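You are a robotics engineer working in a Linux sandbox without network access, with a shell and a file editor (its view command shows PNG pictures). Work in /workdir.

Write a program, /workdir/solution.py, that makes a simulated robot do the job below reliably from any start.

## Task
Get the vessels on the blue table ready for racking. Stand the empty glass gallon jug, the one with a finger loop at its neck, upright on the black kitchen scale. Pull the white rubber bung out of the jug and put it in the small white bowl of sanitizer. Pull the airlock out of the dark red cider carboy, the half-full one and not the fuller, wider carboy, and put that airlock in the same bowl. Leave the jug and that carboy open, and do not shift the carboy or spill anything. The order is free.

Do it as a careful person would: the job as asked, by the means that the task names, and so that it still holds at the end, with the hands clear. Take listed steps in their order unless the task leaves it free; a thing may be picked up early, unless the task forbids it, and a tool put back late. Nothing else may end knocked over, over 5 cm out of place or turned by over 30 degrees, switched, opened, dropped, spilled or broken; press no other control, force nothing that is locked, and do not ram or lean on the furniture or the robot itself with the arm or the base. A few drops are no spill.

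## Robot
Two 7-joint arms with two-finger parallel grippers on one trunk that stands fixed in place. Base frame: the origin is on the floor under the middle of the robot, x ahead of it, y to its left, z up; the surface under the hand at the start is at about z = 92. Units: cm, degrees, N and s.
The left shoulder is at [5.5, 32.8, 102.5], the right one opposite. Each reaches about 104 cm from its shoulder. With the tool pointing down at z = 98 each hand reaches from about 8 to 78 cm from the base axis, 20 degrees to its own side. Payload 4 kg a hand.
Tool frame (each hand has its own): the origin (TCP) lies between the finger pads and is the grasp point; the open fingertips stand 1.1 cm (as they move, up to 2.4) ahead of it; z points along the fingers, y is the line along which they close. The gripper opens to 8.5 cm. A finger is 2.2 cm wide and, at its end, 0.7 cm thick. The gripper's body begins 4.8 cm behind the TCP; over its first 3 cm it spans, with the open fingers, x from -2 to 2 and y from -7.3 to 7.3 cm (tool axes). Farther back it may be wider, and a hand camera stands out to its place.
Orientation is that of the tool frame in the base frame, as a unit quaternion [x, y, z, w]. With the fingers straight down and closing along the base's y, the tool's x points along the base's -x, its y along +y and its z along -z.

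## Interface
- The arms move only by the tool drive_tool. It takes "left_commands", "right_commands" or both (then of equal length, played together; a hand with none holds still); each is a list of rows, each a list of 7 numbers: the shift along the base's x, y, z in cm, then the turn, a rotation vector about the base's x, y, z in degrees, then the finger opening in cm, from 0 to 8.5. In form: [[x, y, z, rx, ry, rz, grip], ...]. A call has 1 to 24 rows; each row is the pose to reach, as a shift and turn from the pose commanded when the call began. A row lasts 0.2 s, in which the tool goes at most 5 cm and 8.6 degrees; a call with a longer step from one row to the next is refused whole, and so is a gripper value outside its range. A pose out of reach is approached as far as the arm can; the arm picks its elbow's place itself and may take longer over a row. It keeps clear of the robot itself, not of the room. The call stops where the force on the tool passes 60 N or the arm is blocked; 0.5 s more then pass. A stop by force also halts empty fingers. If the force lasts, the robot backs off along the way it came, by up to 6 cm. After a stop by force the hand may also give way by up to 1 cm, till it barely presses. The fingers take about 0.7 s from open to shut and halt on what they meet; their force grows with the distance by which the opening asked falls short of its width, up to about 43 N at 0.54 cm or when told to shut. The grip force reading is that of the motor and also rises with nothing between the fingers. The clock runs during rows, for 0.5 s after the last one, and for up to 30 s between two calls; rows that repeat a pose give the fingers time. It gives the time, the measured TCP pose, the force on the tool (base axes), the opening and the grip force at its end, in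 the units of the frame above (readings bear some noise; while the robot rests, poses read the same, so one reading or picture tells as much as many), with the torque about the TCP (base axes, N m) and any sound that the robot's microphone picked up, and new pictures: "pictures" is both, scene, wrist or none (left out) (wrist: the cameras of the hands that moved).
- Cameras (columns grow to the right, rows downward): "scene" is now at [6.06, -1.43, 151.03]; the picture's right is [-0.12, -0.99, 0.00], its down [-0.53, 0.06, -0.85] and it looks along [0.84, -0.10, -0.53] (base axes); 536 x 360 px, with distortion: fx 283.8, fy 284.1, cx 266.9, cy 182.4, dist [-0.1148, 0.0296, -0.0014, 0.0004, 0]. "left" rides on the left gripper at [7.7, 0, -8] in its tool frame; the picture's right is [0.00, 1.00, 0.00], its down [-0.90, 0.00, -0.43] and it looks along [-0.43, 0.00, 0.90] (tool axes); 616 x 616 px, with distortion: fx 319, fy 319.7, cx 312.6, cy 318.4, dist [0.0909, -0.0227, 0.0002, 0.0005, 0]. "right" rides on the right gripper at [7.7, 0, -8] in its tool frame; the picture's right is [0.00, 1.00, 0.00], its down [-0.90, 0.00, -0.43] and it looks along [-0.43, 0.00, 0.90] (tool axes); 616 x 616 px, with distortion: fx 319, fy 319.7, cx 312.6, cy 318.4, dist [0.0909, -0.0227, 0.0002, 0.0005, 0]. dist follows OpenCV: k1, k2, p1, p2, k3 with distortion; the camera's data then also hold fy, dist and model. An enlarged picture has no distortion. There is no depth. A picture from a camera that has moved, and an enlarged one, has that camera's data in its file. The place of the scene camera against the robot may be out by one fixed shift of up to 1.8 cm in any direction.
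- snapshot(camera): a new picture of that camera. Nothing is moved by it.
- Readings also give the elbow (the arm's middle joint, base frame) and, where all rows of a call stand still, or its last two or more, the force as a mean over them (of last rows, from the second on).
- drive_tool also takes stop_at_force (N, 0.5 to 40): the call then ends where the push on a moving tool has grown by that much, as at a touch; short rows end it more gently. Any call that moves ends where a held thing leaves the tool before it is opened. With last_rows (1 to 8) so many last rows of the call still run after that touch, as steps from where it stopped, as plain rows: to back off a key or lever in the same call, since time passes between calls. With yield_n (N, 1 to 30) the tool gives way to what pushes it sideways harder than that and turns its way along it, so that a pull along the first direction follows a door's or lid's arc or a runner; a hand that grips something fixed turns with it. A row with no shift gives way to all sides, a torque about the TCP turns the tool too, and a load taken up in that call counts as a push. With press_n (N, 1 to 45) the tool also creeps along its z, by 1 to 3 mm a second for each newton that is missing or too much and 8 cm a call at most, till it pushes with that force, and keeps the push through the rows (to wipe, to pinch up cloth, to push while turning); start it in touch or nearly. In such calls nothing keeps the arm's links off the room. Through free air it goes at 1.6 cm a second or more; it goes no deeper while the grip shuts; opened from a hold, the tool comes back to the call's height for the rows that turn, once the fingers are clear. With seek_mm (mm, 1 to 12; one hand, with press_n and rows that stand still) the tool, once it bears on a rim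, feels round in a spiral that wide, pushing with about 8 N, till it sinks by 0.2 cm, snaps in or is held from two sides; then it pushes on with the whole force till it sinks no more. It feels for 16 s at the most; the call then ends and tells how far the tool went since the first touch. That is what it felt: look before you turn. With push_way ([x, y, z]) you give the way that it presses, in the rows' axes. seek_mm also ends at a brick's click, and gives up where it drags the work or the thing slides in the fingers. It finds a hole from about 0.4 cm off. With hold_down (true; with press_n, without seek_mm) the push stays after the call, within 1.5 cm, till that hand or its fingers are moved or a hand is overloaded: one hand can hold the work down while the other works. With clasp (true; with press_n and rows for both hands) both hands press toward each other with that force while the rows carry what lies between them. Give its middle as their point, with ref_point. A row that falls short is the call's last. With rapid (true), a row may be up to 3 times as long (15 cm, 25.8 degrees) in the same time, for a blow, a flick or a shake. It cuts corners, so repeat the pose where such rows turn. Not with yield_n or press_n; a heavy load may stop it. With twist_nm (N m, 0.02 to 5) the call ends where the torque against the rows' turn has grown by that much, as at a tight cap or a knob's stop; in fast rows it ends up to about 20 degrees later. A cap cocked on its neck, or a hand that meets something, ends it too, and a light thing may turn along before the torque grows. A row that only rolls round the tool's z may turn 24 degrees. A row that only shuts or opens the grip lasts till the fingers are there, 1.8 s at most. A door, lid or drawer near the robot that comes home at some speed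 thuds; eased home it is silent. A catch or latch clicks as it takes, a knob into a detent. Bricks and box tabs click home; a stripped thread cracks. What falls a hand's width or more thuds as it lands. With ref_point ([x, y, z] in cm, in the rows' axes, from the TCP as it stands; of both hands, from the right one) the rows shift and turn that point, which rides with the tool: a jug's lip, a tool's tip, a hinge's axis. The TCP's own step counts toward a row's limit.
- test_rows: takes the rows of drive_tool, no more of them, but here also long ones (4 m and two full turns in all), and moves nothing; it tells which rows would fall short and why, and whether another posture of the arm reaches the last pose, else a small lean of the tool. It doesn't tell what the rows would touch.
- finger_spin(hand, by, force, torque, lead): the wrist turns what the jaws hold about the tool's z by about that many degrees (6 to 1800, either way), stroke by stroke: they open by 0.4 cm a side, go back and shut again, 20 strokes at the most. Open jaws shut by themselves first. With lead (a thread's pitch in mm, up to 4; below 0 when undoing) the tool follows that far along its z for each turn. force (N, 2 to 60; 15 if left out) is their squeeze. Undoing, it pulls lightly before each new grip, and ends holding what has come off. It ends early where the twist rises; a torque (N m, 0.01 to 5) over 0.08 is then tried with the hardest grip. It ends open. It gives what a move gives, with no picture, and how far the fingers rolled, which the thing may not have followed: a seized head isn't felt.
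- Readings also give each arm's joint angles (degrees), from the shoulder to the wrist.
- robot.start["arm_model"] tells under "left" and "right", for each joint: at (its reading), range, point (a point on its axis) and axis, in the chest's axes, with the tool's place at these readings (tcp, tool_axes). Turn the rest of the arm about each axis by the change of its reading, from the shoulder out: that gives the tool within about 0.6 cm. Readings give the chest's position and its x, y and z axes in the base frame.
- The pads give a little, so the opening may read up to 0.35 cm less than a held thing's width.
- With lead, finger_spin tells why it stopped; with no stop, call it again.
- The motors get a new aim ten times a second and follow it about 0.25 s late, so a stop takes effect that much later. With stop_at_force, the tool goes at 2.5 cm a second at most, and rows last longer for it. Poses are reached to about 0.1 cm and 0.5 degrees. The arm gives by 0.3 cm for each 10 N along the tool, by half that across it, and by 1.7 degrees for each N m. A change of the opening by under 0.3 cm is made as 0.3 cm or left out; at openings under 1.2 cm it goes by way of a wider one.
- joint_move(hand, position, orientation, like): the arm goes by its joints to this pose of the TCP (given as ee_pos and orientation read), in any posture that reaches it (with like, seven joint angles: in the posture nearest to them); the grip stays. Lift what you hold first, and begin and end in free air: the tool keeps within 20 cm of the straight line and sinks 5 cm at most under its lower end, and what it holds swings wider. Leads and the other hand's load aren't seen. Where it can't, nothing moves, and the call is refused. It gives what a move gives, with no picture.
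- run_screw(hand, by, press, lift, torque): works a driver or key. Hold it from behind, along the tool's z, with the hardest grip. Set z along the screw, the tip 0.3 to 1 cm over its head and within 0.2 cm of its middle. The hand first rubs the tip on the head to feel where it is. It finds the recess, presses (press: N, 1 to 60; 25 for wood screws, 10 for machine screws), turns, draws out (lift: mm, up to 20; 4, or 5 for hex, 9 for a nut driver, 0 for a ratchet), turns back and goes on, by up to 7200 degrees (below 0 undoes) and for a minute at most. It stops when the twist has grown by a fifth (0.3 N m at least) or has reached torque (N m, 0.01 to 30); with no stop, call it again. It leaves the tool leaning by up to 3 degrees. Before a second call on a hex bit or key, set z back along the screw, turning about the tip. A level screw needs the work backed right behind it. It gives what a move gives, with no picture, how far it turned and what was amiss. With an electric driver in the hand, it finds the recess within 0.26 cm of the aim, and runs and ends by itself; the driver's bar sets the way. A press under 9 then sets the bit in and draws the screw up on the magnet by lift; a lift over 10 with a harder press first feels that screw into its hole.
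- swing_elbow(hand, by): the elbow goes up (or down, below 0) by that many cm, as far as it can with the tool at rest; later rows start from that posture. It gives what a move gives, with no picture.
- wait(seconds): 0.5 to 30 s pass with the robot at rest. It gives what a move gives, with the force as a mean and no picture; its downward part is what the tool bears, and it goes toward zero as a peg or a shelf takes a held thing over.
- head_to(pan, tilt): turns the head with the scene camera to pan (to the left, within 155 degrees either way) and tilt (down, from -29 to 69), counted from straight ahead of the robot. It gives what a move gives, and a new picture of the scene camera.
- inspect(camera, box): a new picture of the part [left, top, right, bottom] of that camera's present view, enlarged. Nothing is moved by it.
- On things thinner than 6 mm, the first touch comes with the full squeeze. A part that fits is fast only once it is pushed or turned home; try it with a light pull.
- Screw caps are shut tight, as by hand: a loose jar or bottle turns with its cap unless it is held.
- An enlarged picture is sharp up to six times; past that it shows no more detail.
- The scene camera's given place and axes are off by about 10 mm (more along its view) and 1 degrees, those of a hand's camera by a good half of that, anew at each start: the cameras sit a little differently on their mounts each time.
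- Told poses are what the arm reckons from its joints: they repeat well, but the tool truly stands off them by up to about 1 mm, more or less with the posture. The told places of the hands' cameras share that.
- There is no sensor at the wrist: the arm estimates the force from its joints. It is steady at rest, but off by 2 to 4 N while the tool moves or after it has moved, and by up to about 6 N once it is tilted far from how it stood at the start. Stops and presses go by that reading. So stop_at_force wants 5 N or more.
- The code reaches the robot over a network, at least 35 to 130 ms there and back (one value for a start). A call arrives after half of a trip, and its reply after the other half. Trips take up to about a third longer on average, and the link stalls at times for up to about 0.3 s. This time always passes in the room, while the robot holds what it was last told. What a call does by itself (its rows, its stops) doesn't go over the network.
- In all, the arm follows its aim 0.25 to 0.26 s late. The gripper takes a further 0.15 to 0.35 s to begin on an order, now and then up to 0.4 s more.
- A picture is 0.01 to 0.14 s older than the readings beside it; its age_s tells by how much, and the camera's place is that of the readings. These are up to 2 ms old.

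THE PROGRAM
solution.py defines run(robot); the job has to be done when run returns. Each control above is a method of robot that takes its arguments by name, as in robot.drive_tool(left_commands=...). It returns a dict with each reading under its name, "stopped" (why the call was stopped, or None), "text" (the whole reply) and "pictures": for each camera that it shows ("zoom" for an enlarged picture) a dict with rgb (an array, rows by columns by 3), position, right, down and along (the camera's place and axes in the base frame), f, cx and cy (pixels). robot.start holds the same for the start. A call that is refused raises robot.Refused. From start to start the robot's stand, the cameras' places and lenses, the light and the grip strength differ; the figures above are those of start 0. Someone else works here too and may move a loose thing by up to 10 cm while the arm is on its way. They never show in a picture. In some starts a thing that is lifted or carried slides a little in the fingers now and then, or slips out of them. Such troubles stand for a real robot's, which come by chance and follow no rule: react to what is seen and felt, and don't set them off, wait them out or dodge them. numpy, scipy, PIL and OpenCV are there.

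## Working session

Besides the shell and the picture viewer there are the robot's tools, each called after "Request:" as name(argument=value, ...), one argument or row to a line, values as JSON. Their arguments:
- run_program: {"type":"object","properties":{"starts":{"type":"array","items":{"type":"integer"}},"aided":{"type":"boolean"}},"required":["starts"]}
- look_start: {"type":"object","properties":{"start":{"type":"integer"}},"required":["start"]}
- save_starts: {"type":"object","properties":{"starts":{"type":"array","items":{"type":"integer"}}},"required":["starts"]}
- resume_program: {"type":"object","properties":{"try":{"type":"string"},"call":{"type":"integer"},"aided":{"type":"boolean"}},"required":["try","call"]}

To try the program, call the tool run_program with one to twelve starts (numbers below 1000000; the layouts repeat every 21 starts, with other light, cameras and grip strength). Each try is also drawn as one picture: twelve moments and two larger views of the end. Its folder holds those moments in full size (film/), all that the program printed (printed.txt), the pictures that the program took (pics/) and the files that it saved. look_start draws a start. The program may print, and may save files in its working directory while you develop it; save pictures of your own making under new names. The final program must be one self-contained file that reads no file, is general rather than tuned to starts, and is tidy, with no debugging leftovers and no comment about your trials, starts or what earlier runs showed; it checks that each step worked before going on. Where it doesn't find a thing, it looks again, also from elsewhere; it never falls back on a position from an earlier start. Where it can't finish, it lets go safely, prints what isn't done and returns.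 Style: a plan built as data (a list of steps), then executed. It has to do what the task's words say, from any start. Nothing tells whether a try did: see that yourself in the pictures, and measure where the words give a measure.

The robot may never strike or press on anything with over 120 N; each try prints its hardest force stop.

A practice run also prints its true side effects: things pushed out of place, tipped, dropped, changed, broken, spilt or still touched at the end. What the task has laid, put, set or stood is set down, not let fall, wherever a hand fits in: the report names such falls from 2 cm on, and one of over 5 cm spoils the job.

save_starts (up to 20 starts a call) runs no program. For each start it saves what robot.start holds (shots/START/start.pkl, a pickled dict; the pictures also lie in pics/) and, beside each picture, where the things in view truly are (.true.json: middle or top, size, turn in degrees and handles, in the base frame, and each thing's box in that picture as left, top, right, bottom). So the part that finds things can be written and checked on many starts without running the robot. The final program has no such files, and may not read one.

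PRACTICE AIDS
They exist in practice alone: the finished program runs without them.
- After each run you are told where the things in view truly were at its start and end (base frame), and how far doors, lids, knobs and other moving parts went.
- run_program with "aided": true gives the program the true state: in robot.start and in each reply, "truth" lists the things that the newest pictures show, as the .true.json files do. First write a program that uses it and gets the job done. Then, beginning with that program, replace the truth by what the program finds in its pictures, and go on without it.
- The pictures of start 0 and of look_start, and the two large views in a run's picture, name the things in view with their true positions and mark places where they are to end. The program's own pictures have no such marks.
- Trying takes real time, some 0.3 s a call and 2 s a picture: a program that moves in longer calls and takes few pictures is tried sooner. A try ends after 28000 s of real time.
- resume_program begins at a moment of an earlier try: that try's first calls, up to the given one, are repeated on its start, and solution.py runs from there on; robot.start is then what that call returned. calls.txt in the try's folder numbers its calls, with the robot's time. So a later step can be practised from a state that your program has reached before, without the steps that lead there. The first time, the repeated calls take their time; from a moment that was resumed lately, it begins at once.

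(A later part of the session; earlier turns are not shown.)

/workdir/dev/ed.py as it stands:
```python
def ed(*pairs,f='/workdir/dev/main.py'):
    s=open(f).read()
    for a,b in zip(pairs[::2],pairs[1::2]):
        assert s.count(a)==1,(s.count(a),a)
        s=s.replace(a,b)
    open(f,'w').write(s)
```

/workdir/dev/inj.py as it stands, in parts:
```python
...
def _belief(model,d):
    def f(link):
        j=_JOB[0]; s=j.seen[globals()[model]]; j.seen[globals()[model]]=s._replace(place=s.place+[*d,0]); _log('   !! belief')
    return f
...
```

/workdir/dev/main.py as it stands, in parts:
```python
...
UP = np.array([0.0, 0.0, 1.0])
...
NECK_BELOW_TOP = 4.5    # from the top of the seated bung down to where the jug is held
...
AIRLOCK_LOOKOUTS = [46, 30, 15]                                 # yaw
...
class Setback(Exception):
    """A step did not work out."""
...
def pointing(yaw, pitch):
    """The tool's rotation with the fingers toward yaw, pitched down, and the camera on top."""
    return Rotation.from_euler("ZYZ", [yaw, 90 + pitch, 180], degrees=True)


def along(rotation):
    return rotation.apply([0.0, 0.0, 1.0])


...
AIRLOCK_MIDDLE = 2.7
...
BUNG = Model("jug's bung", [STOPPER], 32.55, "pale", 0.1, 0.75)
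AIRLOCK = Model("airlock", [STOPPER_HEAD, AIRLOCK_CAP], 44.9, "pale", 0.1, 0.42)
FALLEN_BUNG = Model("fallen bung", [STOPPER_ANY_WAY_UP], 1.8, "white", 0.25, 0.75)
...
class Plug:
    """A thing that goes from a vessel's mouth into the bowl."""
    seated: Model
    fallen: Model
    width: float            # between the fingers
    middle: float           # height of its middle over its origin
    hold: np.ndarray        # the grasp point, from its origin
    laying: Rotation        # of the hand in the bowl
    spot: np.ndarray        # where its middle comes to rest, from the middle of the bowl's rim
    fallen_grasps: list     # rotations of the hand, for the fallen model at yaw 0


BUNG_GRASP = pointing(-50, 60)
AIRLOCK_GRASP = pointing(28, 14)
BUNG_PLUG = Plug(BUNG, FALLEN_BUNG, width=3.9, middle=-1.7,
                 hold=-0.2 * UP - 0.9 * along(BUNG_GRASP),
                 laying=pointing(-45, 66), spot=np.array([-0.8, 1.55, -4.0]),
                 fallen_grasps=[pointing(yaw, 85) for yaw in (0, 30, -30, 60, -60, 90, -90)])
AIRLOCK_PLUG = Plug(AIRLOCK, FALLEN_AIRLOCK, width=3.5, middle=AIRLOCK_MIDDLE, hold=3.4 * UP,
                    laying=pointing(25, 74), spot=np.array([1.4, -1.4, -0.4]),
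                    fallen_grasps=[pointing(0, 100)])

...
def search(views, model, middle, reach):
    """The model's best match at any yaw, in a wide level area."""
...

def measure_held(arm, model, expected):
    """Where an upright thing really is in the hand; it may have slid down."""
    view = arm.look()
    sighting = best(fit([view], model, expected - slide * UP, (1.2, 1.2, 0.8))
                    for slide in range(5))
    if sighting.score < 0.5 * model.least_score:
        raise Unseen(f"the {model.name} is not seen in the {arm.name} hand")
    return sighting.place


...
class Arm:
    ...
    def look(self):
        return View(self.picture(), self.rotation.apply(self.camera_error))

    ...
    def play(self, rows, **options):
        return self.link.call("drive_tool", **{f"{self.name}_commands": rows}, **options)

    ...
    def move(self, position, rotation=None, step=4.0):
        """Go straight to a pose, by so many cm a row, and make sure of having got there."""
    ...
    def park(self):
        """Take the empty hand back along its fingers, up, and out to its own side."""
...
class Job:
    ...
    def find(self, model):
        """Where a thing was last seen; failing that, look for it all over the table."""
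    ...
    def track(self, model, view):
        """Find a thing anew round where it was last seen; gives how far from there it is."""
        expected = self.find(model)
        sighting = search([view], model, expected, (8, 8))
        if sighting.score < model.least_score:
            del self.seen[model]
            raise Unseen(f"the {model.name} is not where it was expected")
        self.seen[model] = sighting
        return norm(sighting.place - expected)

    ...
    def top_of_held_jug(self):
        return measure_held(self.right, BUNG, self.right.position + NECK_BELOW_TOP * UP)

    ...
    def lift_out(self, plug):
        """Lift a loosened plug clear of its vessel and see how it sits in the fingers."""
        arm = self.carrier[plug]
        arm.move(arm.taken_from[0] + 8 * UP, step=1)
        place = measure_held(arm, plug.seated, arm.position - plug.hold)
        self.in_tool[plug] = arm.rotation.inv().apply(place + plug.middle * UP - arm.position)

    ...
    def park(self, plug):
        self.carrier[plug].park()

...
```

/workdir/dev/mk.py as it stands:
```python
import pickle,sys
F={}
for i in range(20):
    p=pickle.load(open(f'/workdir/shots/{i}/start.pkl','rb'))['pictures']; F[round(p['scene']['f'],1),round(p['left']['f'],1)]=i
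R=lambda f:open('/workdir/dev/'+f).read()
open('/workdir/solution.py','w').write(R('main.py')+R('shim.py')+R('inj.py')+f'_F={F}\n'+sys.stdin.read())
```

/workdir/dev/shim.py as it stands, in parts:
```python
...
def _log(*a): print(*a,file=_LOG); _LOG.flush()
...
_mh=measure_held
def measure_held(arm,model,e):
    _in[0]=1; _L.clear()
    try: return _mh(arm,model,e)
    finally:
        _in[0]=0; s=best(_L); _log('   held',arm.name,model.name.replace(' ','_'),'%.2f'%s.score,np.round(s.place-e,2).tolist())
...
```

```bash
cd /workdir/dev && python3 - <<'E'
from ed import ed
ed('''44.9, "pale", 0.1, 0.42)''','''44.9, "pale", 0.2, 0.55)''',
'''        if sighting.score < model.least_score:
            del self.seen[model]''','''        if sighting.score < 0.8 * model.least_score:    # the hand may hide part of it
            del self.seen[model]''',
'''def measure_held(arm, model, expected):
    """Where an upright thing really is in the hand; it may have slid down."""''','''def measure_held(arm, model, expected, play):
    """Where an upright thing really is in the hand; it may have slid down by play."""''',
'''for slide in range(5))''','''for slide in range(play + 1))''',
'''self.right.position + NECK_BELOW_TOP * UP)''','''self.right.position + NECK_BELOW_TOP * UP, play=4)''',
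'''arm.position - plug.hold)''','''arm.position - plug.hold, plug.play)''',
'''    hold: np.ndarray        # the grasp point, from its origin
''','''    hold: np.ndarray        # the grasp point, from its origin
    play: int               # how far it can slide down and still be held
''',
'''0.9 * along(BUNG_GRASP),
''','''0.9 * along(BUNG_GRASP), play=0,
''',
'''middle=AIRLOCK_MIDDLE, hold=3.4 * UP,
''','''middle=AIRLOCK_MIDDLE,
                    hold=3.4 * UP, play=4,
''')
ed('def measure_held(arm,model,e):','def measure_held(arm,model,e,play):','_mh(arm,model,e)','_mh(arm,model,e,play)',f='shim.py')
E
cd ..; grep -n "" runs/015_start33/log.txt | cut -c1-110 | sed -n '18,135p' | grep -v "snaps" | sed 's/ q\[.*//' 
```

```text
18:   search bowl 1 0.90 [49.08, -5.02, 98.8] 0
19:== find the scale
20:#11 t=31.6 head_   
21:   search scale 1 0.79 [49.9, 21.64, 93.8] 0
22:#12 t=33.9 drive    l[37.83,46.63,127.82] F[-0.9,-1.7,-1.6] w8.52
24:   search scale 1 0.93 [49.29, 21.16, 93.8] 0
25:   fit scale 1 0.93 [49.29, 21.16, 93.8] 0
26:== take the jug by its neck
27:#14 t=35.3 drive    r[39.9,-41.87,133.94] F[0.4,-3.1,0.7] w8.52
29:#16 t=36.5 drive    r[45.01,-47.95,134.03] F[0.2,-1.8,-1.0] w8.52
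31:#18 t=37.4 drive    r[44.96,-48.01,134.04] F[-0.5,-1.7,-0.9] w8.52
32:   search jug's_bung 2 0.97 [53.2, -31.89, 124.55] 0
33:#19 t=39.9 drive    r[50.16,-39.14,132.39] F[0.0,-2.5,0.0] w8.52
35:   search jug's_bung 1 0.98 [53.01, -31.79, 124.55] 0
36:#21 t=41.3 drive    r[49.99,-39.09,121.52] F[0.7,-1.9,0.7] w8.52
38:   search jug's_bung 1 0.97 [53.01, -32.01, 124.55] 0
39:   fit jug's_bung 2 0.95 [53.09, -31.79, 124.45] 0
40:#23 t=43.1 drive    r[53.11,-31.82,119.96] F[0.8,-1.6,0.8] w8.52
41:#24 t=45.4 drive    r[53.08,-31.84,119.98] F[0.7,-1.2,3.2] w4.37
42:== lift the jug
44:   held right jug's_bung 0.84 [-0.08, -0.09, 0.03]
45:#26 t=48.5 drive    r[53.15,-31.74,130.8] F[-0.1,-2.1,-13.0] w4.32
47:   held right jug's_bung 0.90 [-0.01, -0.06, -0.09]
48:== stand the jug on the scale
50:   search scale 1 0.93 [49.37, 21.07, 93.8] 0
51:   fit scale's_display 1 1.00 [58.12, 21.29, 93.8] 0
52:   fit scale's_display 1 0.64 [39.4, 20.64, 93.8] 180
54:   held right jug's_bung 0.91 [-0.01, -0.06, -0.11]
55:#30 t=54.0 drive    r[47.49,21.0,130.82] F[1.1,-0.7,-12.8] w4.32
57:   search scale 1 0.89 [49.42, 21.07, 93.8] 0
59:   held right jug's_bung 0.91 [0.04, 0.04, -0.12]
60:#33 t=56.4 drive    r[47.65,20.95,125.33] F[0.8,-0.8,-11.8] w4.32
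61:#34 t=60.5 drive  es on the row's line, as far along as the tool got  r[47.66,20.84,121.91] F[1.1,-1.2,-8.9
63:   held right jug's_bung 0.92 [0.0, 0.01, -0.08]
64:== pull the bung out of the jug
65:#36 t=63.1 drive    l[45.08,23.87,133.05] F[-0.6,0.8,-0.7] w8.52
67:   search jug's_bung 1 0.99 [47.77, 20.62, 126.35] 0
68:   fit jug's_bung 1 0.99 [47.77, 20.62, 126.35] 0
69:#38 t=64.8 drive    l[47.49,20.99,126.86] F[-1.0,0.3,0.9] w6.43
70:#39 t=66.9 drive    l[47.51,21.0,126.91] F[1.9,1.0,2.0] w3.92
71:#40 t=67.8 drive    l[47.51,20.95,127.07] F[0.9,1.6,-4.8] w3.92
72:#41 t=68.8 drive    l[47.56,20.97,127.11] F[0.4,1.1,-15.8] w3.92
73:#42 t=69.7 drive    l[47.5,20.95,127.33] F[1.5,0.7,-23.3] w3.92
74:#43 t=70.8 drive   ['heard: pop'] l[47.46,20.91,128.52] F[0.1,1.4,-2.2] w3.92
75:#44 t=72.8 drive    l[47.57,21.07,134.86] F[0.3,-1.3,-1.4] w3.92
77:   held left jug's_bung 0.81 [-0.15, 0.03, -0.49]
78:== let go of the jug
79:#46 t=74.3 drive    r[47.64,20.87,121.84] F[1.1,-3.5,3.2] w4.32
80:#47 t=76.7 drive    r[47.63,20.89,121.86] F[0.9,-0.5,0.6] w8.47
81:#48 t=78.4 drive    r[48.02,11.14,123.25] F[0.8,-0.6,0.9] w8.47
82:#49 t=80.3 drive    r[48.08,11.16,132.9] F[0.6,-0.2,0.9] w8.47
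83:#50 t=84.6 drive    r[45.01,-48.01,134.11] F[-0.4,-1.6,0.6] w8.47
84:== put the bung in the bowl
85:#51 t=86.0 drive    l[48.39,6.88,134.84] F[-2.3,-1.4,1.3] w3.92
86:#52 t=87.8 drive    l[44.05,0.02,114.77] F[-1.0,0.3,-0.8] w3.92
88:   search bowl 1 0.85 [49.13, -5.46, 98.8] 0
89:#54 t=89.3 drive    l[48.38,-3.85,105.8] F[-0.1,-0.5,-0.3] w3.92
91:   search bowl 1 0.80 [48.98, -5.32, 98.8] 0
92:   fit bowl 2 0.82 [49.05, -5.39, 98.9] 0
93:#56 t=90.6 drive    l[48.25,-3.78,100.22] F[0.4,-0.5,-0.4] w3.92
94:#57 t=94.1 drive  es on the row's line, as far along as the tool got  l[48.32,-3.73,96.65] F[-0.2,-0.4,0.4]
95:#58 t=95.5 drive    l[48.3,-3.76,96.65] F[-0.6,-0.7,-1.1] w5.08
96:#59 t=97.0 drive    l[48.28,-3.73,105.7] F[0.3,2.8,-1.9] w5.08
97:#60 t=98.2 drive    l[44.1,-0.36,114.78] F[1.6,1.1,0.3] w5.08
99:   search bowl 1 0.96 [49.08, -5.23, 98.8] 0
100:   fit bowl 1 0.96 [49.08, -5.23, 98.8] 0
102:   count 1 [0.09, 0.14, 0.97]
103:== take the hand away from the bung
104:#63 t=100.0 drive    l[41.16,2.49,123.92] F[-0.3,1.1,-1.5] w5.08
105:#64 t=101.9 drive    l[41.23,2.55,133.02] F[1.5,0.3,-0.9] w8.47
106:#65 t=105.0 drive    l[44.93,47.91,133.94] F[-0.6,1.6,-1.3] w8.47
107:== pull the airlock out of the carboy
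108:#66 t=105.8 drive    r[45.04,-47.97,134.04] F[1.4,-1.3,0.8] w8.47
109:#67 t=106.8 head_   
110:   search half-full_carboy 1 0.82 [74.8, -6.3, 92.0] 0
111:#68 t=109.3 drive    r[61.03,-20.57,143.06] F[-0.4,-2.8,-0.9] w8.47
113:   search airlock 1 0.67 [77.01, -5.5, 136.9] 0
114:#70 t=111.1 drive    r[70.18,-9.17,142.26] F[0.2,-2.3,0.6] w8.47
116:   search airlock 1 0.68 [76.77, -5.7, 136.9] 0
117:   fit airlock 2 0.73 [76.64, -5.79, 137.08] 0
118:#72 t=113.2 drive    r[76.6,-5.75,140.48] F[-0.3,-1.4,-1.0] w6.0
119:#73 t=114.6 drive    r[76.63,-5.82,140.44] F[-0.5,-1.5,-0.4] w3.52
120:#74 t=116.3 drive   ['heard: pop'] r[76.6,-5.75,141.95] F[-0.5,-2.3,-0.4] w3.52
121:#75 t=118.5 drive    r[76.61,-5.83,148.46] F[-0.2,-2.3,0.7] w3.52
123:   held right airlock 0.54 [0.14, 0.1, -0.14]
124:== put the airlock in the bowl
125:#77 t=120.2 drive    r[61.09,-5.54,148.48] F[0.4,-2.0,0.5] w3.52
126:#78 t=122.8 drive    r[42.74,-8.13,114.79] F[-0.6,-1.2,0.8] w3.52
128:   search bowl 1 0.63 [49.4, -4.73, 98.8] 0
129:#80 t=124.2 drive    r[51.39,-5.87,105.73] F[-0.3,-0.4,0.5] w3.52
131:   search bowl 1 0.52 [49.36, -4.85, 98.8] 0
132:   fit bowl 2 0.58 [49.4, -4.81, 98.98] 0
133:#82 t=125.6 drive    r[51.42,-6.03,101.69] F[-1.1,0.2,-0.6] w3.52
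134:#83 t=128.7 drive  es on the row's line, as far along as the tool got  r[51.49,-6.02,98.65] F[-0.9,-1.3,2.
135:#84 t=130.1 drive    r[51.48,-6.02,98.64] F[-0.6,-1.0,1.3] w4.63
```

```bash
cd /workdir && python3 dev/mk.py <<'E'
def _empty(link):
    j=_JOB[0]; hold=AIRLOCK_PLUG.hold; p=j.find(AIRLOCK); _log('   !! empty mouths')
    for yaw in AIRLOCK_LOOKOUTS:
        j.right.move(p+hold-20*along(pointing(yaw,8)),pointing(yaw,14)); search([j.right.look()],AIRLOCK,p,(8,8))
    j.right.move(p+hold-8*along(AIRLOCK_GRASP),AIRLOCK_GRASP); search([j.right.look()],AIRLOCK,p,(8,8))
    j.right.park(); p=j.find(BUNG)
    j.left.move(p+BUNG_PLUG.hold-7*along(BUNG_GRASP),BUNG_GRASP); search([j.left.look()],BUNG,p,(8,8)); j.left.park()
    raise Setback('INJECTED look')
def _b(model,d):
    def f(link): _belief(model,d)(link); raise Setback('INJECTED belief')
    return f
_SC={6:[('take the jug',lambda j:BUNG in j.seen,_b('BUNG',(-7,7))),('put the bung',1,_b('BOWL',(-3,-9))),('put the airlock',1,_b('BOWL',(-9,4))),('see that',1,_empty)],
 7:[('find the scale',1,_b('SCALE',(7,-7))),('take the jug',lambda j:BUNG in j.seen,_b('BUNG',(7,7))),('put the bung',1,_b('BOWL',(8,5))),('put the airlock',1,_b('BOWL',(3,-9))),('see that',1,_empty)],
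 8:[('stand the jug',2,_fail)],
 9:[('put the bung',3,_fail)],
 11:[('put the airlock',4,_fail)]}
E
```

```text
(no output)
```

Request:
run_program(
  starts=[6,7,8,9,11],
  aided=true,
)

```text
start 6: the program ran to its end; ended at 213 s after 142 calls; force stops 0; side effects: none; picture: runs/016_start6/film.png
truly, at the start (base frame, cm): gallon jug with bung middle [48.0, -32.0, 107.2], turned 90.0 degrees; kitchen scale pan top [42.2, 22.0, 93.8], turned 90.0 degrees; red cider carboy middle [71.7, -5.9, 113.4], turned 94.0 degrees; airlock middle [71.7, -5.9, 139.6], turned 94.0 degrees; weighing bowl middle [44.0, -5.0, 95.4], turned 90.0 degrees; rubber bung middle [48.0, -32.0, 122.9], turned 90.0 degrees; kitchen scale middle [44.0, 22.0, 92.9], turned 90.0 degrees; kitchen scale tare button middle [52.6, 27.5, 93.9], slid to -0.0 (shut 0.0, open 0.2); clear hose middle [51.6, 59.1, 92.6]
truly, at the end (base frame, cm): gallon jug with bung middle [42.4, 21.8, 109.0], turned 121.0 degrees; kitchen scale pan top [42.2, 22.0, 93.8], turned 90.0 degrees; red cider carboy middle [71.7, -5.9, 113.4], turned 94.0 degrees; airlock middle [45.8, -5.8, 97.8], turned 100.0 degrees; weighing bowl middle [44.0, -5.0, 95.4], turned 90.0 degrees; clear hose middle [51.6, 59.1, 92.6]
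truly, parts that move: kitchen scale tare button slides from 0 (shut) to 2 (open) mm: -0 at the start, -0 to -0 on the way, -0 at the end
Could not yet take the jug by its neck: INJECTED belief.
Could not yet take the jug by its neck: the jug's bung is not where it was expected.
Could not yet lift the jug: the right hand lost what it held.
Could not yet put the bung in the bowl: INJECTED belief.
Could not yet put the airlock in the bowl: INJECTED belief.
Could not yet see that the scale still bears the jug: INJECTED look.
Done: the jug stands on the scale; the bung and the airlock are in the bowl.

start 7: the program ran to its end; ended at 182 s after 123 calls; force stops 0; side effects: none; picture: runs/016_start7/film.png
truly, at the start (base frame, cm): gallon jug with bung middle [53.0, -32.0, 107.2], turned 90.0 degrees; kitchen scale pan top [47.2, 22.0, 93.8], turned 90.0 degrees; red cider carboy middle [76.7, -5.9, 113.4], turned 94.0 degrees; airlock middle [76.7, -5.9, 139.6], turned 94.0 degrees; weighing bowl middle [49.0, -5.0, 95.4], turned 90.0 degrees; rubber bung middle [53.0, -32.0, 122.9], turned 90.0 degrees; kitchen scale middle [49.0, 22.0, 92.9], turned 90.0 degrees; kitchen scale tare button middle [57.6, 27.5, 93.9], slid to -0.0 (shut 0.0, open 0.2); clear hose middle [56.6, 59.1, 92.6]; hose end middle [66.7, 12.7, 92.6], turned 155.0 degrees
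truly, at the end (base frame, cm): gallon jug with bung middle [47.4, 21.6, 109.0], turned 115.0 degrees; kitchen scale pan top [47.2, 22.0, 93.8], turned 90.0 degrees; red cider carboy middle [76.7, -5.9, 113.4], turned 94.0 degrees; airlock middle [50.5, -5.9, 97.9], turned 93.0 degrees; weighing bowl middle [48.9, -5.0, 95.4], turned 88.0 degrees; clear hose middle [56.6, 59.1, 92.6]
truly, parts that move: kitchen scale tare button slides from 0 (shut) to 2 (open) mm: -0 at the start, -0 to -0 on the way, -0 at the end
Could not yet find the scale: INJECTED belief.
Could not yet take the jug by its neck: INJECTED belief.
Could not yet put the bung in the bowl: INJECTED belief.
Could not yet put the airlock in the bowl: INJECTED belief.
Could not yet see that the scale still bears the jug: INJECTED look.
Done: the jug stands on the scale; the bung and the airlock are in the bowl.

start 8: the program ran to its end; ended at 82 s after 44 calls; force stops 0; side effects: none; picture: runs/016_start8/film.png
truly, at the start (base frame, cm): gallon jug with bung middle [53.0, -27.0, 107.2], turned 90.0 degrees; kitchen scale pan top [47.2, 27.0, 93.8], turned 90.0 degrees; red cider carboy middle [76.7, -0.9, 113.4], turned 94.0 degrees; airlock middle [76.7, -0.9, 139.6], turned 94.0 degrees; weighing bowl middle [49.0, 0.0, 95.4], turned 90.0 degrees; rubber bung middle [53.0, -27.0, 122.9], turned 90.0 degrees; kitchen scale middle [49.0, 27.0, 92.9], turned 90.0 degrees; kitchen scale tare button middle [57.6, 32.5, 93.9], slid to -0.0 (shut 0.0, open 0.2); hose end middle [66.7, 17.7, 92.6], turned 155.0 degrees; clear hose middle [56.6, 64.1, 92.6]
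truly, at the end (base frame, cm): gallon jug with bung middle [53.1, -27.0, 107.2], turned 95.0 degrees; kitchen scale pan top [47.2, 27.0, 93.8], turned 90.0 degrees; red cider carboy middle [76.7, -0.9, 113.4], turned 94.0 degrees; airlock middle [76.7, -0.9, 139.6], turned 94.0 degrees; weighing bowl middle [49.0, 0.0, 95.4], turned 90.0 degrees; rubber bung middle [53.1, -27.0, 122.9], turned 95.0 degrees; kitchen scale tare button middle [57.6, 32.5, 93.9], slid to -0.0 (shut 0.0, open 0.2)
truly, parts that move: kitchen scale tare button slides from 0 (shut) to 2 (open) mm: -0 at the start, -0 to -0 on the way, -0 at the end
gave up on purpose

start 9: the program ran to its end; ended at 105 s after 64 calls; force stops 0; side effects: none; picture: runs/016_start9/film.png
truly, at the start (base frame, cm): gallon jug with bung middle [48.0, -32.0, 107.2], turned 90.0 degrees; kitchen scale pan top [42.2, 22.0, 93.8], turned 90.0 degrees; red cider carboy middle [71.7, -5.9, 113.4], turned 94.0 degrees; airlock middle [71.7, -5.9, 139.6], turned 94.0 degrees; weighing bowl middle [44.0, -5.0, 95.4], turned 90.0 degrees; rubber bung middle [48.0, -32.0, 122.9], turned 90.0 degrees; kitchen scale middle [44.0, 22.0, 92.9], turned 90.0 degrees; kitchen scale tare button middle [52.6, 27.5, 93.9], slid to -0.0 (shut 0.0, open 0.2); clear hose middle [51.6, 59.1, 92.6]; hose end middle [61.7, 12.7, 92.6], turned 155.0 degrees
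truly, at the end (base frame, cm): gallon jug with bung middle [42.0, 22.0, 109.0], turned 120.0 degrees; kitchen scale pan top [42.2, 22.0, 93.8], turned 90.0 degrees; red cider carboy middle [71.7, -5.9, 113.4], turned 94.0 degrees; airlock middle [71.7, -5.9, 139.6], turned 94.0 degrees; weighing bowl middle [44.0, -5.0, 95.4], turned 90.0 degrees; rubber bung middle [42.0, 22.0, 124.8], turned 119.0 degrees; clear hose middle [51.6, 59.1, 92.6]
truly, parts that move: kitchen scale tare button slides from 0 (shut) to 2 (open) mm: -0 at the start, -0 to -0 on the way, -0 at the end
gave up on purpose

start 11: the program ran to its end; ended at 148 s after 89 calls; force stops 0; side effects: none; picture: runs/016_start11/film.png
truly, at the start (base frame, cm): gallon jug with bung middle [53.0, -27.0, 107.2], turned 90.0 degrees; kitchen scale pan top [47.2, 27.0, 93.8], turned 90.0 degrees; red cider carboy middle [76.7, -0.9, 113.4], turned 94.0 degrees; airlock middle [76.7, -0.9, 139.6], turned 94.0 degrees; weighing bowl middle [49.0, 0.0, 95.4], turned 90.0 degrees; rubber bung middle [53.0, -27.0, 122.9], turned 90.0 degrees; kitchen scale middle [49.0, 27.0, 92.9], turned 90.0 degrees; kitchen scale tare button middle [57.6, 32.5, 93.9], slid to -0.0 (shut 0.0, open 0.2); hose end middle [66.7, 17.7, 92.6], turned 155.0 degrees; clear hose middle [56.6, 64.1, 92.6]
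truly, at the end (base frame, cm): gallon jug with bung middle [47.2, 26.8, 109.0], turned 118.0 degrees; kitchen scale pan top [47.2, 27.0, 93.8], turned 90.0 degrees; red cider carboy middle [76.7, -0.9, 113.4], turned 94.0 degrees; airlock middle [76.7, -0.8, 139.7], turned 94.0 degrees; weighing bowl middle [48.9, 0.1, 95.4], turned 89.0 degrees; kitchen scale tare button middle [57.6, 32.5, 93.9], slid to -0.0 (shut 0.0, open 0.2)
truly, parts that move: kitchen scale tare button slides from 0 (shut) to 2 (open) mm: -0 at the start, -0 to -0 on the way, -0 at the end
gave up on purpose
```

```bash
cd /workdir; sed -n '/== lift the jug/,/== stand/p' runs/016_start6/log.txt | sed 's/ q\[.*//' | cut -c1-160; for s in 6 7; do sed -n '/empty mouths/,$p' runs/016_start$s/log.txt | grep "search\|writing"; done; grep -h "held left\|held right airl\|search airlock" runs/016*/log.txt
```

```text
== lift the jug
#35 t=59.5 snaps right  
   held right jug's_bung 0.90 [-0.12, -0.31, -0.01]
#36 t=61.3 drive  e tool; the commanded pose is now the measured one  r[48.21,-31.79,127.9] F[-2.6,0.7,2.4] w3.32
      T jug [47.7, -32.4, 107.2] 90.0 0 [92.0, 122.5]
      T bung [47.7, -32.4, 122.9] 90.0 0 [121.2, 124.5]
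#37 t=62.2 drive    r[48.21,-31.79,127.9] F[-2.6,0.8,2.3] w0.0
#38 t=64.3 wait   
#39 t=66.0 drive    r[48.21,-31.79,127.9] F[-2.5,0.7,2.1] w8.52
#40 t=67.5 drive    r[45.58,-38.17,129.11] F[-2.1,0.1,2.1] w8.52
#41 t=69.5 drive    r[45.27,-39.07,132.46] F[-0.8,0.4,1.4] w8.52
#42 t=69.5 snaps right  
   search jug's_bung 1 0.98 [47.91, -32.11, 124.55] 0
#43 t=70.7 drive    r[44.93,-39.37,121.43] F[-2.9,1.0,1.7] w8.52
#44 t=70.7 snaps right  
   search jug's_bung 1 0.93 [47.94, -32.2, 124.55] 0
   fit jug's_bung 2 0.95 [47.9, -32.23, 124.64] 0
#45 t=72.6 drive    r[47.9,-32.2,120.05] F[-3.1,0.0,2.2] w8.52
#46 t=74.6 drive    r[47.9,-32.24,120.18] F[-2.5,0.0,5.6] w4.32
      T jug [47.7, -32.4, 107.2] 91.0 0 [92.0, 122.5]
      T bung [47.7, -32.4, 122.9] 91.0 0 [121.2, 124.5]
#47 t=74.6 snaps right  
   held right jug's_bung 0.90 [-0.1, -0.26, -0.04]
#48 t=77.7 drive    r[47.88,-32.19,130.81] F[-1.8,-0.5,-11.2] w4.32
      T jug [47.7, -32.4, 117.8] 91.0 0 [102.5, 133.1]
      T bung [47.8, -32.4, 133.5] 91.0 0 [131.8, 135.1]
#49 t=77.7 snaps right  
   held right jug's_bung 0.92 [-0.09, -0.25, -0.01]
== stand the jug on the scale
   search airlock 1 0.43 [68.82, -12.12, 136.9] 0
   search airlock 1 0.32 [71.95, -5.88, 136.9] 0
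   search airlock 1 0.33 [69.35, -17.3, 136.9] 0
   search airlock 1 0.31 [66.6, -14.6, 136.9] 0
   search jug's_bung 1 0.48 [44.16, 11.95, 126.35] 0
   search scale 1 0.85 [44.13, 21.63, 93.8] 0
   search scale 1 0.85 [44.22, 21.63, 93.8] 0
   writing 5.0
   search airlock 1 0.33 [66.1, -10.6, 136.9] 0
   search airlock 1 0.27 [67.78, -10.3, 136.9] 0
   search airlock 1 0.36 [72.18, -11.75, 136.9] 0
   search airlock 1 0.39 [73.65, -7.5, 136.9] 0
   search jug's_bung 1 0.49 [48.67, 12.05, 126.35] 0
   search scale 1 0.78 [49.11, 21.85, 93.8] 0
   search scale 1 0.78 [49.11, 21.85, 93.8] 0
   writing 4.8
   held left jug's_bung 0.73 [-0.23, 0.15, -0.51]
   search airlock 1 0.79 [76.45, -0.95, 136.9] 0
   search airlock 1 0.65 [76.57, -0.9, 136.9] 0
   held right airlock 0.56 [0.75, 0.27, -0.25]
   held left jug's_bung 0.69 [-0.18, 0.24, -0.91]
   search airlock 1 0.60 [72.95, -4.75, 136.9] 0
   search airlock 1 0.61 [71.98, -5.75, 136.9] 0
   held right airlock 0.62 [0.58, 0.33, -0.93]
   search airlock 1 0.43 [68.82, -12.12, 136.9] 0
   search airlock 1 0.32 [71.95, -5.88, 136.9] 0
   search airlock 1 0.33 [69.35, -17.3, 136.9] 0
   search airlock 1 0.31 [66.6, -14.6, 136.9] 0
   held left jug's_bung 0.86 [-0.01, 0.06, -1.09]
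   search airlock 1 0.85 [76.62, -5.8, 136.9] 0
   search airlock 1 0.70 [76.75, -5.77, 136.9] 0
   held right airlock 0.63 [0.08, 0.15, 0.08]
   search airlock 1 0.33 [66.1, -10.6, 136.9] 0
   search airlock 1 0.27 [67.78, -10.3, 136.9] 0
   search airlock 1 0.36 [72.18, -11.75, 136.9] 0
   search airlock 1 0.39 [73.65, -7.5, 136.9] 0
   held left jug's_bung 0.74 [-0.09, 0.01, -0.84]
```

```bash
cd /workdir/dev && python3 - <<'E'
from ed import ed
ed('(1.5 if views else 4.0)','(2.5 if views else 4.0)')
E
cd .. && cat dev/main.py dev/shim.py > solution.py
```

```text
(no output)
```

Request:
run_program(
  starts=[43,44,45,46,47,48,49,50,51,52,53,54],
)

```text
start 43: the program ran to its end; ended at 179 s after 115 calls; force stops 0; side effects: none; picture: runs/017_start43/film.png
truly, at the start (base frame, cm): gallon jug with bung middle [53.0, -32.0, 107.2], turned 90.0 degrees; kitchen scale pan top [47.2, 22.0, 93.8], turned 90.0 degrees; red cider carboy middle [76.7, -5.9, 113.4], turned 94.0 degrees; airlock middle [76.7, -5.9, 139.6], turned 94.0 degrees; weighing bowl middle [49.0, -5.0, 95.4], turned 90.0 degrees; rubber bung middle [53.0, -32.0, 122.9], turned 90.0 degrees; kitchen scale middle [49.0, 22.0, 92.9], turned 90.0 degrees; kitchen scale tare button middle [57.6, 27.5, 93.9], slid to -0.0 (shut 0.0, open 0.2); clear hose middle [56.6, 59.1, 92.6]; hose end middle [66.7, 12.7, 92.6], turned 155.0 degrees
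truly, at the end (base frame, cm): gallon jug with bung middle [47.2, 22.2, 109.0], turned 119.0 degrees; kitchen scale pan top [47.2, 22.0, 93.8], turned 90.0 degrees; red cider carboy middle [76.7, -5.9, 113.4], turned 94.0 degrees; airlock middle [52.5, -5.3, 97.9], turned 119.0 degrees; weighing bowl middle [48.9, -4.9, 95.4], turned 89.0 degrees; clear hose middle [56.6, 59.1, 92.6]
truly, parts that move: kitchen scale tare button slides from 0 (shut) to 2 (open) mm: -0 at the start, -0 to -0 on the way, -0 at the end
Could not yet lift the jug: the right hand lost what it held.
Could not yet put the airlock in the bowl: the bowl is not where it was expected.
Done: the jug stands on the scale; the bung and the airlock are in the bowl.

start 44: the program ran to its end; ended at 147 s after 96 calls; force stops 0; side effects: none; picture: runs/017_start44/film.png
truly, at the start (base frame, cm): gallon jug with bung middle [53.0, -27.0, 107.2], turned 90.0 degrees; kitchen scale pan top [47.2, 27.0, 93.8], turned 90.0 degrees; red cider carboy middle [76.7, -0.9, 113.4], turned 94.0 degrees; airlock middle [76.7, -0.9, 139.6], turned 94.0 degrees; weighing bowl middle [49.0, 0.0, 95.4], turned 90.0 degrees; rubber bung middle [53.0, -27.0, 122.9], turned 90.0 degrees; kitchen scale middle [49.0, 27.0, 92.9], turned 90.0 degrees; kitchen scale tare button middle [57.6, 32.5, 93.9], slid to -0.0 (shut 0.0, open 0.2); hose end middle [66.7, 17.7, 92.6], turned 155.0 degrees; clear hose middle [56.6, 64.1, 92.6]
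truly, at the end (base frame, cm): gallon jug with bung middle [46.9, 26.5, 109.0], turned 117.0 degrees; kitchen scale pan top [47.2, 27.0, 93.8], turned 90.0 degrees; red cider carboy middle [76.7, -0.9, 113.4], turned 94.0 degrees; airlock middle [50.8, -0.8, 97.8], turned 105.0 degrees; weighing bowl middle [49.0, 0.0, 95.4], turned 90.0 degrees; kitchen scale tare button middle [57.6, 32.5, 93.9], slid to -0.0 (shut 0.0, open 0.2)
truly, parts that move: kitchen scale tare button slides from 0 (shut) to 2 (open) mm: -0 at the start, -0 to -0 on the way, -0 at the end
Done: the jug stands on the scale; the bung and the airlock are in the bowl.

start 45: the program ran to its end; ended at 144 s after 93 calls; force stops 0; side effects: none; picture: runs/017_start45/film.png
truly, at the start (base frame, cm): gallon jug with bung middle [48.0, -32.0, 107.2], turned 90.0 degrees; kitchen scale pan top [42.2, 22.0, 93.8], turned 90.0 degrees; red cider carboy middle [71.7, -5.9, 113.4], turned 94.0 degrees; airlock middle [71.7, -5.9, 139.6], turned 94.0 degrees; weighing bowl middle [44.0, -5.0, 95.4], turned 90.0 degrees; rubber bung middle [48.0, -32.0, 122.9], turned 90.0 degrees; kitchen scale middle [44.0, 22.0, 92.9], turned 90.0 degrees; kitchen scale tare button middle [52.6, 27.5, 93.9], slid to -0.0 (shut 0.0, open 0.2); clear hose middle [51.6, 59.1, 92.6]; hose end middle [61.7, 12.7, 92.6], turned 155.0 degrees
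truly, at the end (base frame, cm): gallon jug with bung middle [42.7, 21.6, 109.0], turned 118.0 degrees; kitchen scale pan top [42.2, 22.0, 93.8], turned 90.0 degrees; red cider carboy middle [71.7, -5.9, 113.4], turned 94.0 degrees; airlock middle [45.6, -5.8, 97.9], turned 97.0 degrees; weighing bowl middle [43.9, -4.8, 95.4], turned 88.0 degrees; clear hose middle [51.6, 59.1, 92.6]
truly, parts that move: kitchen scale tare button slides from 0 (shut) to 2 (open) mm: -0 at the start, -0 to -0 on the way, -0 at the end
Done: the jug stands on the scale; the bung and the airlock are in the bowl.

start 46: the program ran to its end; ended at 149 s after 96 calls; force stops 0; side effects: none; picture: runs/017_start46/film.png
truly, at the start (base frame, cm): gallon jug with bung middle [53.0, -32.0, 107.2], turned 90.0 degrees; kitchen scale pan top [47.2, 22.0, 93.8], turned 90.0 degrees; red cider carboy middle [76.7, -5.9, 113.4], turned 94.0 degrees; airlock middle [76.7, -5.9, 139.6], turned 94.0 degrees; weighing bowl middle [49.0, -5.0, 95.4], turned 90.0 degrees; rubber bung middle [53.0, -32.0, 122.9], turned 90.0 degrees; kitchen scale middle [49.0, 22.0, 92.9], turned 90.0 degrees; kitchen scale tare button middle [57.6, 27.5, 93.9], slid to -0.0 (shut 0.0, open 0.2); clear hose middle [56.6, 59.1, 92.6]; hose end middle [66.7, 12.7, 92.6], turned 155.0 degrees
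truly, at the end (base frame, cm): gallon jug with bung middle [47.3, 21.7, 109.0], turned 118.0 degrees; kitchen scale pan top [47.2, 22.0, 93.8], turned 90.0 degrees; red cider carboy middle [76.7, -5.9, 113.4], turned 94.0 degrees; airlock middle [53.0, -4.9, 98.2], turned 95.0 degrees; weighing bowl middle [49.0, -5.0, 95.4], turned 90.0 degrees; clear hose middle [56.6, 59.1, 92.6]
truly, parts that move: kitchen scale tare button slides from 0 (shut) to 2 (open) mm: -0 at the start, -0 to -0 on the way, -0 at the end
Done: the jug stands on the scale; the bung and the airlock are in the bowl.

start 47: the program ran to its end; ended at 154 s after 99 calls; force stops 0; side effects: none; picture: runs/017_start47/film.png
truly, at the start (base frame, cm): gallon jug with bung middle [53.0, -27.0, 107.2], turned 90.0 degrees; kitchen scale pan top [47.2, 27.0, 93.8], turned 90.0 degrees; red cider carboy middle [76.7, -0.9, 113.4], turned 94.0 degrees; airlock middle [76.7, -0.9, 139.6], turned 94.0 degrees; weighing bowl middle [49.0, 0.0, 95.4], turned 90.0 degrees; rubber bung middle [53.0, -27.0, 122.9], turned 90.0 degrees; kitchen scale middle [49.0, 27.0, 92.9], turned 90.0 degrees; kitchen scale tare button middle [57.6, 32.5, 93.9], slid to -0.0 (shut 0.0, open 0.2); hose end middle [66.7, 17.7, 92.6], turned 155.0 degrees; clear hose middle [56.6, 64.1, 92.6]
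truly, at the end (base frame, cm): gallon jug with bung middle [47.2, 27.3, 109.0], turned 120.0 degrees; kitchen scale pan top [47.2, 27.0, 93.8], turned 90.0 degrees; red cider carboy middle [76.7, -0.9, 113.4], turned 94.0 degrees; airlock middle [50.6, -0.9, 97.9], turned 101.0 degrees; weighing bowl middle [48.9, 0.1, 95.4], turned 89.0 degrees; kitchen scale tare button middle [57.6, 32.5, 93.9], slid to -0.0 (shut 0.0, open 0.2)
truly, parts that move: kitchen scale tare button slides from 0 (shut) to 2 (open) mm: -0 at the start, -0 to -0 on the way, -0 at the end
Done: the jug stands on the scale; the bung and the airlock are in the bowl.

start 48: the program ran to its end; ended at 150 s after 96 calls; force stops 0; side effects: none; picture: runs/017_start48/film.png
truly, at the start (base frame, cm): gallon jug with bung middle [48.0, -32.0, 107.2], turned 90.0 degrees; kitchen scale pan top [42.2, 22.0, 93.8], turned 90.0 degrees; red cider carboy middle [71.7, -5.9, 113.4], turned 94.0 degrees; airlock middle [71.7, -5.9, 139.6], turned 94.0 degrees; weighing bowl middle [44.0, -5.0, 95.4], turned 90.0 degrees; rubber bung middle [48.0, -32.0, 122.9], turned 90.0 degrees; kitchen scale middle [44.0, 22.0, 92.9], turned 90.0 degrees; kitchen scale tare button middle [52.6, 27.5, 93.9], slid to -0.0 (shut 0.0, open 0.2); clear hose middle [51.6, 59.1, 92.6]
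truly, at the end (base frame, cm): gallon jug with bung middle [42.3, 21.7, 109.0], turned 120.0 degrees; kitchen scale pan top [42.2, 22.0, 93.8], turned 90.0 degrees; red cider carboy middle [71.7, -5.9, 113.4], turned 94.0 degrees; airlock middle [45.7, -5.8, 97.8], turned 99.0 degrees; weighing bowl middle [44.0, -5.0, 95.4], turned 90.0 degrees; clear hose middle [51.6, 59.1, 92.6]
truly, parts that move: kitchen scale tare button slides from 0 (shut) to 2 (open) mm: -0 at the start, -0 to -0 on the way, -0 at the end
Done: the jug stands on the scale; the bung and the airlock are in the bowl.

start 49: the program ran to its end; ended at 148 s after 96 calls; force stops 0; side effects: none; picture: runs/017_start49/film.png
truly, at the start (base frame, cm): gallon jug with bung middle [53.0, -32.0, 107.2], turned 90.0 degrees; kitchen scale pan top [47.2, 22.0, 93.8], turned 90.0 degrees; red cider carboy middle [76.7, -5.9, 113.4], turned 94.0 degrees; airlock middle [76.7, -5.9, 139.6], turned 94.0 degrees; weighing bowl middle [49.0, -5.0, 95.4], turned 90.0 degrees; rubber bung middle [53.0, -32.0, 122.9], turned 90.0 degrees; kitchen scale middle [49.0, 22.0, 92.9], turned 90.0 degrees; kitchen scale tare button middle [57.6, 27.5, 93.9], slid to -0.0 (shut 0.0, open 0.2); clear hose middle [56.6, 59.1, 92.6]
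truly, at the end (base frame, cm): gallon jug with bung middle [46.9, 22.2, 109.0], turned 118.0 degrees; kitchen scale pan top [47.2, 22.0, 93.8], turned 90.0 degrees; red cider carboy middle [76.7, -5.9, 113.4], turned 94.0 degrees; airlock middle [50.3, -6.0, 97.9], turned 102.0 degrees; weighing bowl middle [48.9, -5.0, 95.4], turned 89.0 degrees; clear hose middle [56.6, 59.1, 92.6]
truly, parts that move: kitchen scale tare button slides from 0 (shut) to 2 (open) mm: -0 at the start, -0 to -0 on the way, -0 at the end
Done: the jug stands on the scale; the bung and the airlock are in the bowl.

start 50: the program ran to its end; ended at 158 s after 97 calls; force stops 0; side effects: none; picture: runs/017_start50/film.png
truly, at the start (base frame, cm): gallon jug with bung middle [53.0, -27.0, 107.2], turned 90.0 degrees; kitchen scale pan top [47.2, 27.0, 93.8], turned 90.0 degrees; red cider carboy middle [76.7, -0.9, 113.4], turned 94.0 degrees; airlock middle [76.7, -0.9, 139.6], turned 94.0 degrees; weighing bowl middle [49.0, 0.0, 95.4], turned 90.0 degrees; rubber bung middle [53.0, -27.0, 122.9], turned 90.0 degrees; kitchen scale middle [49.0, 27.0, 92.9], turned 90.0 degrees; kitchen scale tare button middle [57.6, 32.5, 93.9], slid to -0.0 (shut 0.0, open 0.2); hose end middle [66.7, 17.7, 92.6], turned 155.0 degrees; clear hose middle [56.6, 64.1, 92.6]
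truly, at the end (base frame, cm): gallon jug with bung middle [47.5, 26.9, 109.0], turned 116.0 degrees; kitchen scale pan top [47.2, 27.0, 93.8], turned 90.0 degrees; red cider carboy middle [76.7, -0.9, 113.4], turned 94.0 degrees; airlock middle [50.2, -0.9, 97.9], turned 103.0 degrees; weighing bowl middle [49.0, 0.0, 95.4], turned 90.0 degrees; kitchen scale tare button middle [57.6, 32.5, 93.9], slid to -0.0 (shut 0.0, open 0.2)
truly, parts that move: kitchen scale tare button slides from 0 (shut) to 2 (open) mm: -0 at the start, -0 to -0 on the way, -0 at the end
Done: the jug stands on the scale; the bung and the airlock are in the bowl.

start 51: the program ran to its end; ended at 150 s after 94 calls; force stops 0; side effects: none; picture: runs/017_start51/film.png
truly, at the start (base frame, cm): gallon jug with bung middle [48.0, -32.0, 107.2], turned 90.0 degrees; kitchen scale pan top [42.2, 22.0, 93.8], turned 90.0 degrees; red cider carboy middle [71.7, -5.9, 113.4], turned 94.0 degrees; airlock middle [71.7, -5.9, 139.6], turned 94.0 degrees; weighing bowl middle [44.0, -5.0, 95.4], turned 90.0 degrees; rubber bung middle [48.0, -32.0, 122.9], turned 90.0 degrees; kitchen scale middle [44.0, 22.0, 92.9], turned 90.0 degrees; kitchen scale tare button middle [52.6, 27.5, 93.9], slid to -0.0 (shut 0.0, open 0.2); clear hose middle [51.6, 59.1, 92.6]; hose end middle [61.7, 12.7, 92.6], turned 155.0 degrees
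truly, at the end (base frame, cm): gallon jug with bung middle [42.0, 21.3, 109.0], turned 119.0 degrees; kitchen scale pan top [42.2, 22.0, 93.8], turned 90.0 degrees; red cider carboy middle [71.7, -5.9, 113.4], turned 94.0 degrees; airlock middle [45.6, -5.9, 97.9], turned 94.0 degrees; weighing bowl middle [44.0, -4.9, 95.4], turned 89.0 degrees; clear hose middle [51.6, 59.1, 92.6]
truly, parts that move: kitchen scale tare button slides from 0 (shut) to 2 (open) mm: -0 at the start, -0 to -0 on the way, -0 at the end
Done: the jug stands on the scale; the bung and the airlock are in the bowl.

start 52: the program ran to its end; ended at 145 s after 97 calls; force stops 0; side effects: none; picture: runs/017_start52/film.png
truly, at the start (base frame, cm): gallon jug with bung middle [53.0, -32.0, 107.2], turned 90.0 degrees; kitchen scale pan top [47.2, 22.0, 93.8], turned 90.0 degrees; red cider carboy middle [76.7, -5.9, 113.4], turned 94.0 degrees; airlock middle [76.7, -5.9, 139.6], turned 94.0 degrees; weighing bowl middle [49.0, -5.0, 95.4], turned 90.0 degrees; rubber bung middle [53.0, -32.0, 122.9], turned 90.0 degrees; kitchen scale middle [49.0, 22.0, 92.9], turned 90.0 degrees; kitchen scale tare button middle [57.6, 27.5, 93.9], slid to -0.0 (shut 0.0, open 0.2); clear hose middle [56.6, 59.1, 92.6]; hose end middle [66.7, 12.7, 92.6], turned 155.0 degrees
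truly, at the end (base frame, cm): gallon jug with bung middle [47.1, 21.4, 109.0], turned 119.0 degrees; kitchen scale pan top [47.2, 22.0, 93.8], turned 90.0 degrees; red cider carboy middle [76.7, -5.9, 113.4], turned 94.0 degrees; airlock middle [50.6, -5.9, 97.9], turned 95.0 degrees; weighing bowl middle [49.0, -5.0, 95.4], turned 90.0 degrees; clear hose middle [56.6, 59.1, 92.6]
truly, parts that move: kitchen scale tare button slides from 0 (shut) to 2 (open) mm: -0 at the start, -0 to -0 on the way, -0 at the end
Done: the jug stands on the scale; the bung and the airlock are in the bowl.

start 53: the program ran to its end; ended at 153 s after 98 calls; force stops 0; side effects: none; picture: runs/017_start53/film.png
truly, at the start (base frame, cm): gallon jug with bung middle [53.0, -27.0, 107.2], turned 90.0 degrees; kitchen scale pan top [47.2, 27.0, 93.8], turned 90.0 degrees; red cider carboy middle [76.7, -0.9, 113.4], turned 94.0 degrees; airlock middle [76.7, -0.9, 139.6], turned 94.0 degrees; weighing bowl middle [49.0, 0.0, 95.4], turned 90.0 degrees; rubber bung middle [53.0, -27.0, 122.9], turned 90.0 degrees; kitchen scale middle [49.0, 27.0, 92.9], turned 90.0 degrees; kitchen scale tare button middle [57.6, 32.5, 93.9], slid to -0.0 (shut 0.0, open 0.2); hose end middle [66.7, 17.7, 92.6], turned 155.0 degrees; clear hose middle [56.6, 64.1, 92.6]
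truly, at the end (base frame, cm): gallon jug with bung middle [46.9, 26.8, 109.0], turned 116.0 degrees; kitchen scale pan top [47.2, 27.0, 93.8], turned 90.0 degrees; red cider carboy middle [76.7, -0.9, 113.4], turned 94.0 degrees; airlock middle [50.5, -0.8, 97.9], turned 94.0 degrees; weighing bowl middle [49.0, 0.0, 95.4], turned 89.0 degrees; kitchen scale tare button middle [57.6, 32.5, 93.9], slid to -0.0 (shut 0.0, open 0.2)
truly, parts that move: kitchen scale tare button slides from 0 (shut) to 2 (open) mm: -0 at the start, -0 to -0 on the way, -0 at the end
Done: the jug stands on the scale; the bung and the airlock are in the bowl.

start 54: the program ran to its end; ended at 147 s after 97 calls; force stops 0; side effects: none; picture: runs/017_start54/film.png
truly, at the start (base frame, cm): gallon jug with bung middle [53.0, -32.0, 107.2], turned 90.0 degrees; kitchen scale pan top [47.2, 22.0, 93.8], turned 90.0 degrees; red cider carboy middle [76.7, -5.9, 113.4], turned 94.0 degrees; airlock middle [76.7, -5.9, 139.6], turned 94.0 degrees; weighing bowl middle [49.0, -5.0, 95.4], turned 90.0 degrees; rubber bung middle [53.0, -32.0, 122.9], turned 90.0 degrees; kitchen scale middle [49.0, 22.0, 92.9], turned 90.0 degrees; kitchen scale tare button middle [57.6, 27.5, 93.9], slid to -0.0 (shut 0.0, open 0.2); clear hose middle [56.6, 59.1, 92.6]; hose end middle [66.7, 12.7, 92.6], turned 155.0 degrees
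truly, at the end (base frame, cm): gallon jug with bung middle [47.1, 21.9, 109.0], turned 117.0 degrees; kitchen scale pan top [47.2, 22.0, 93.8], turned 90.0 degrees; red cider carboy middle [76.7, -5.9, 113.4], turned 94.0 degrees; airlock middle [50.4, -5.9, 97.9], turned 98.0 degrees; weighing bowl middle [49.0, -5.0, 95.4], turned 90.0 degrees; clear hose middle [56.6, 59.1, 92.6]
truly, parts that move: kitchen scale tare button slides from 0 (shut) to 2 (open) mm: -0 at the start, -0 to -0 on the way, -0 at the end
Done: the jug stands on the scale; the bung and the airlock are in the bowl.
```

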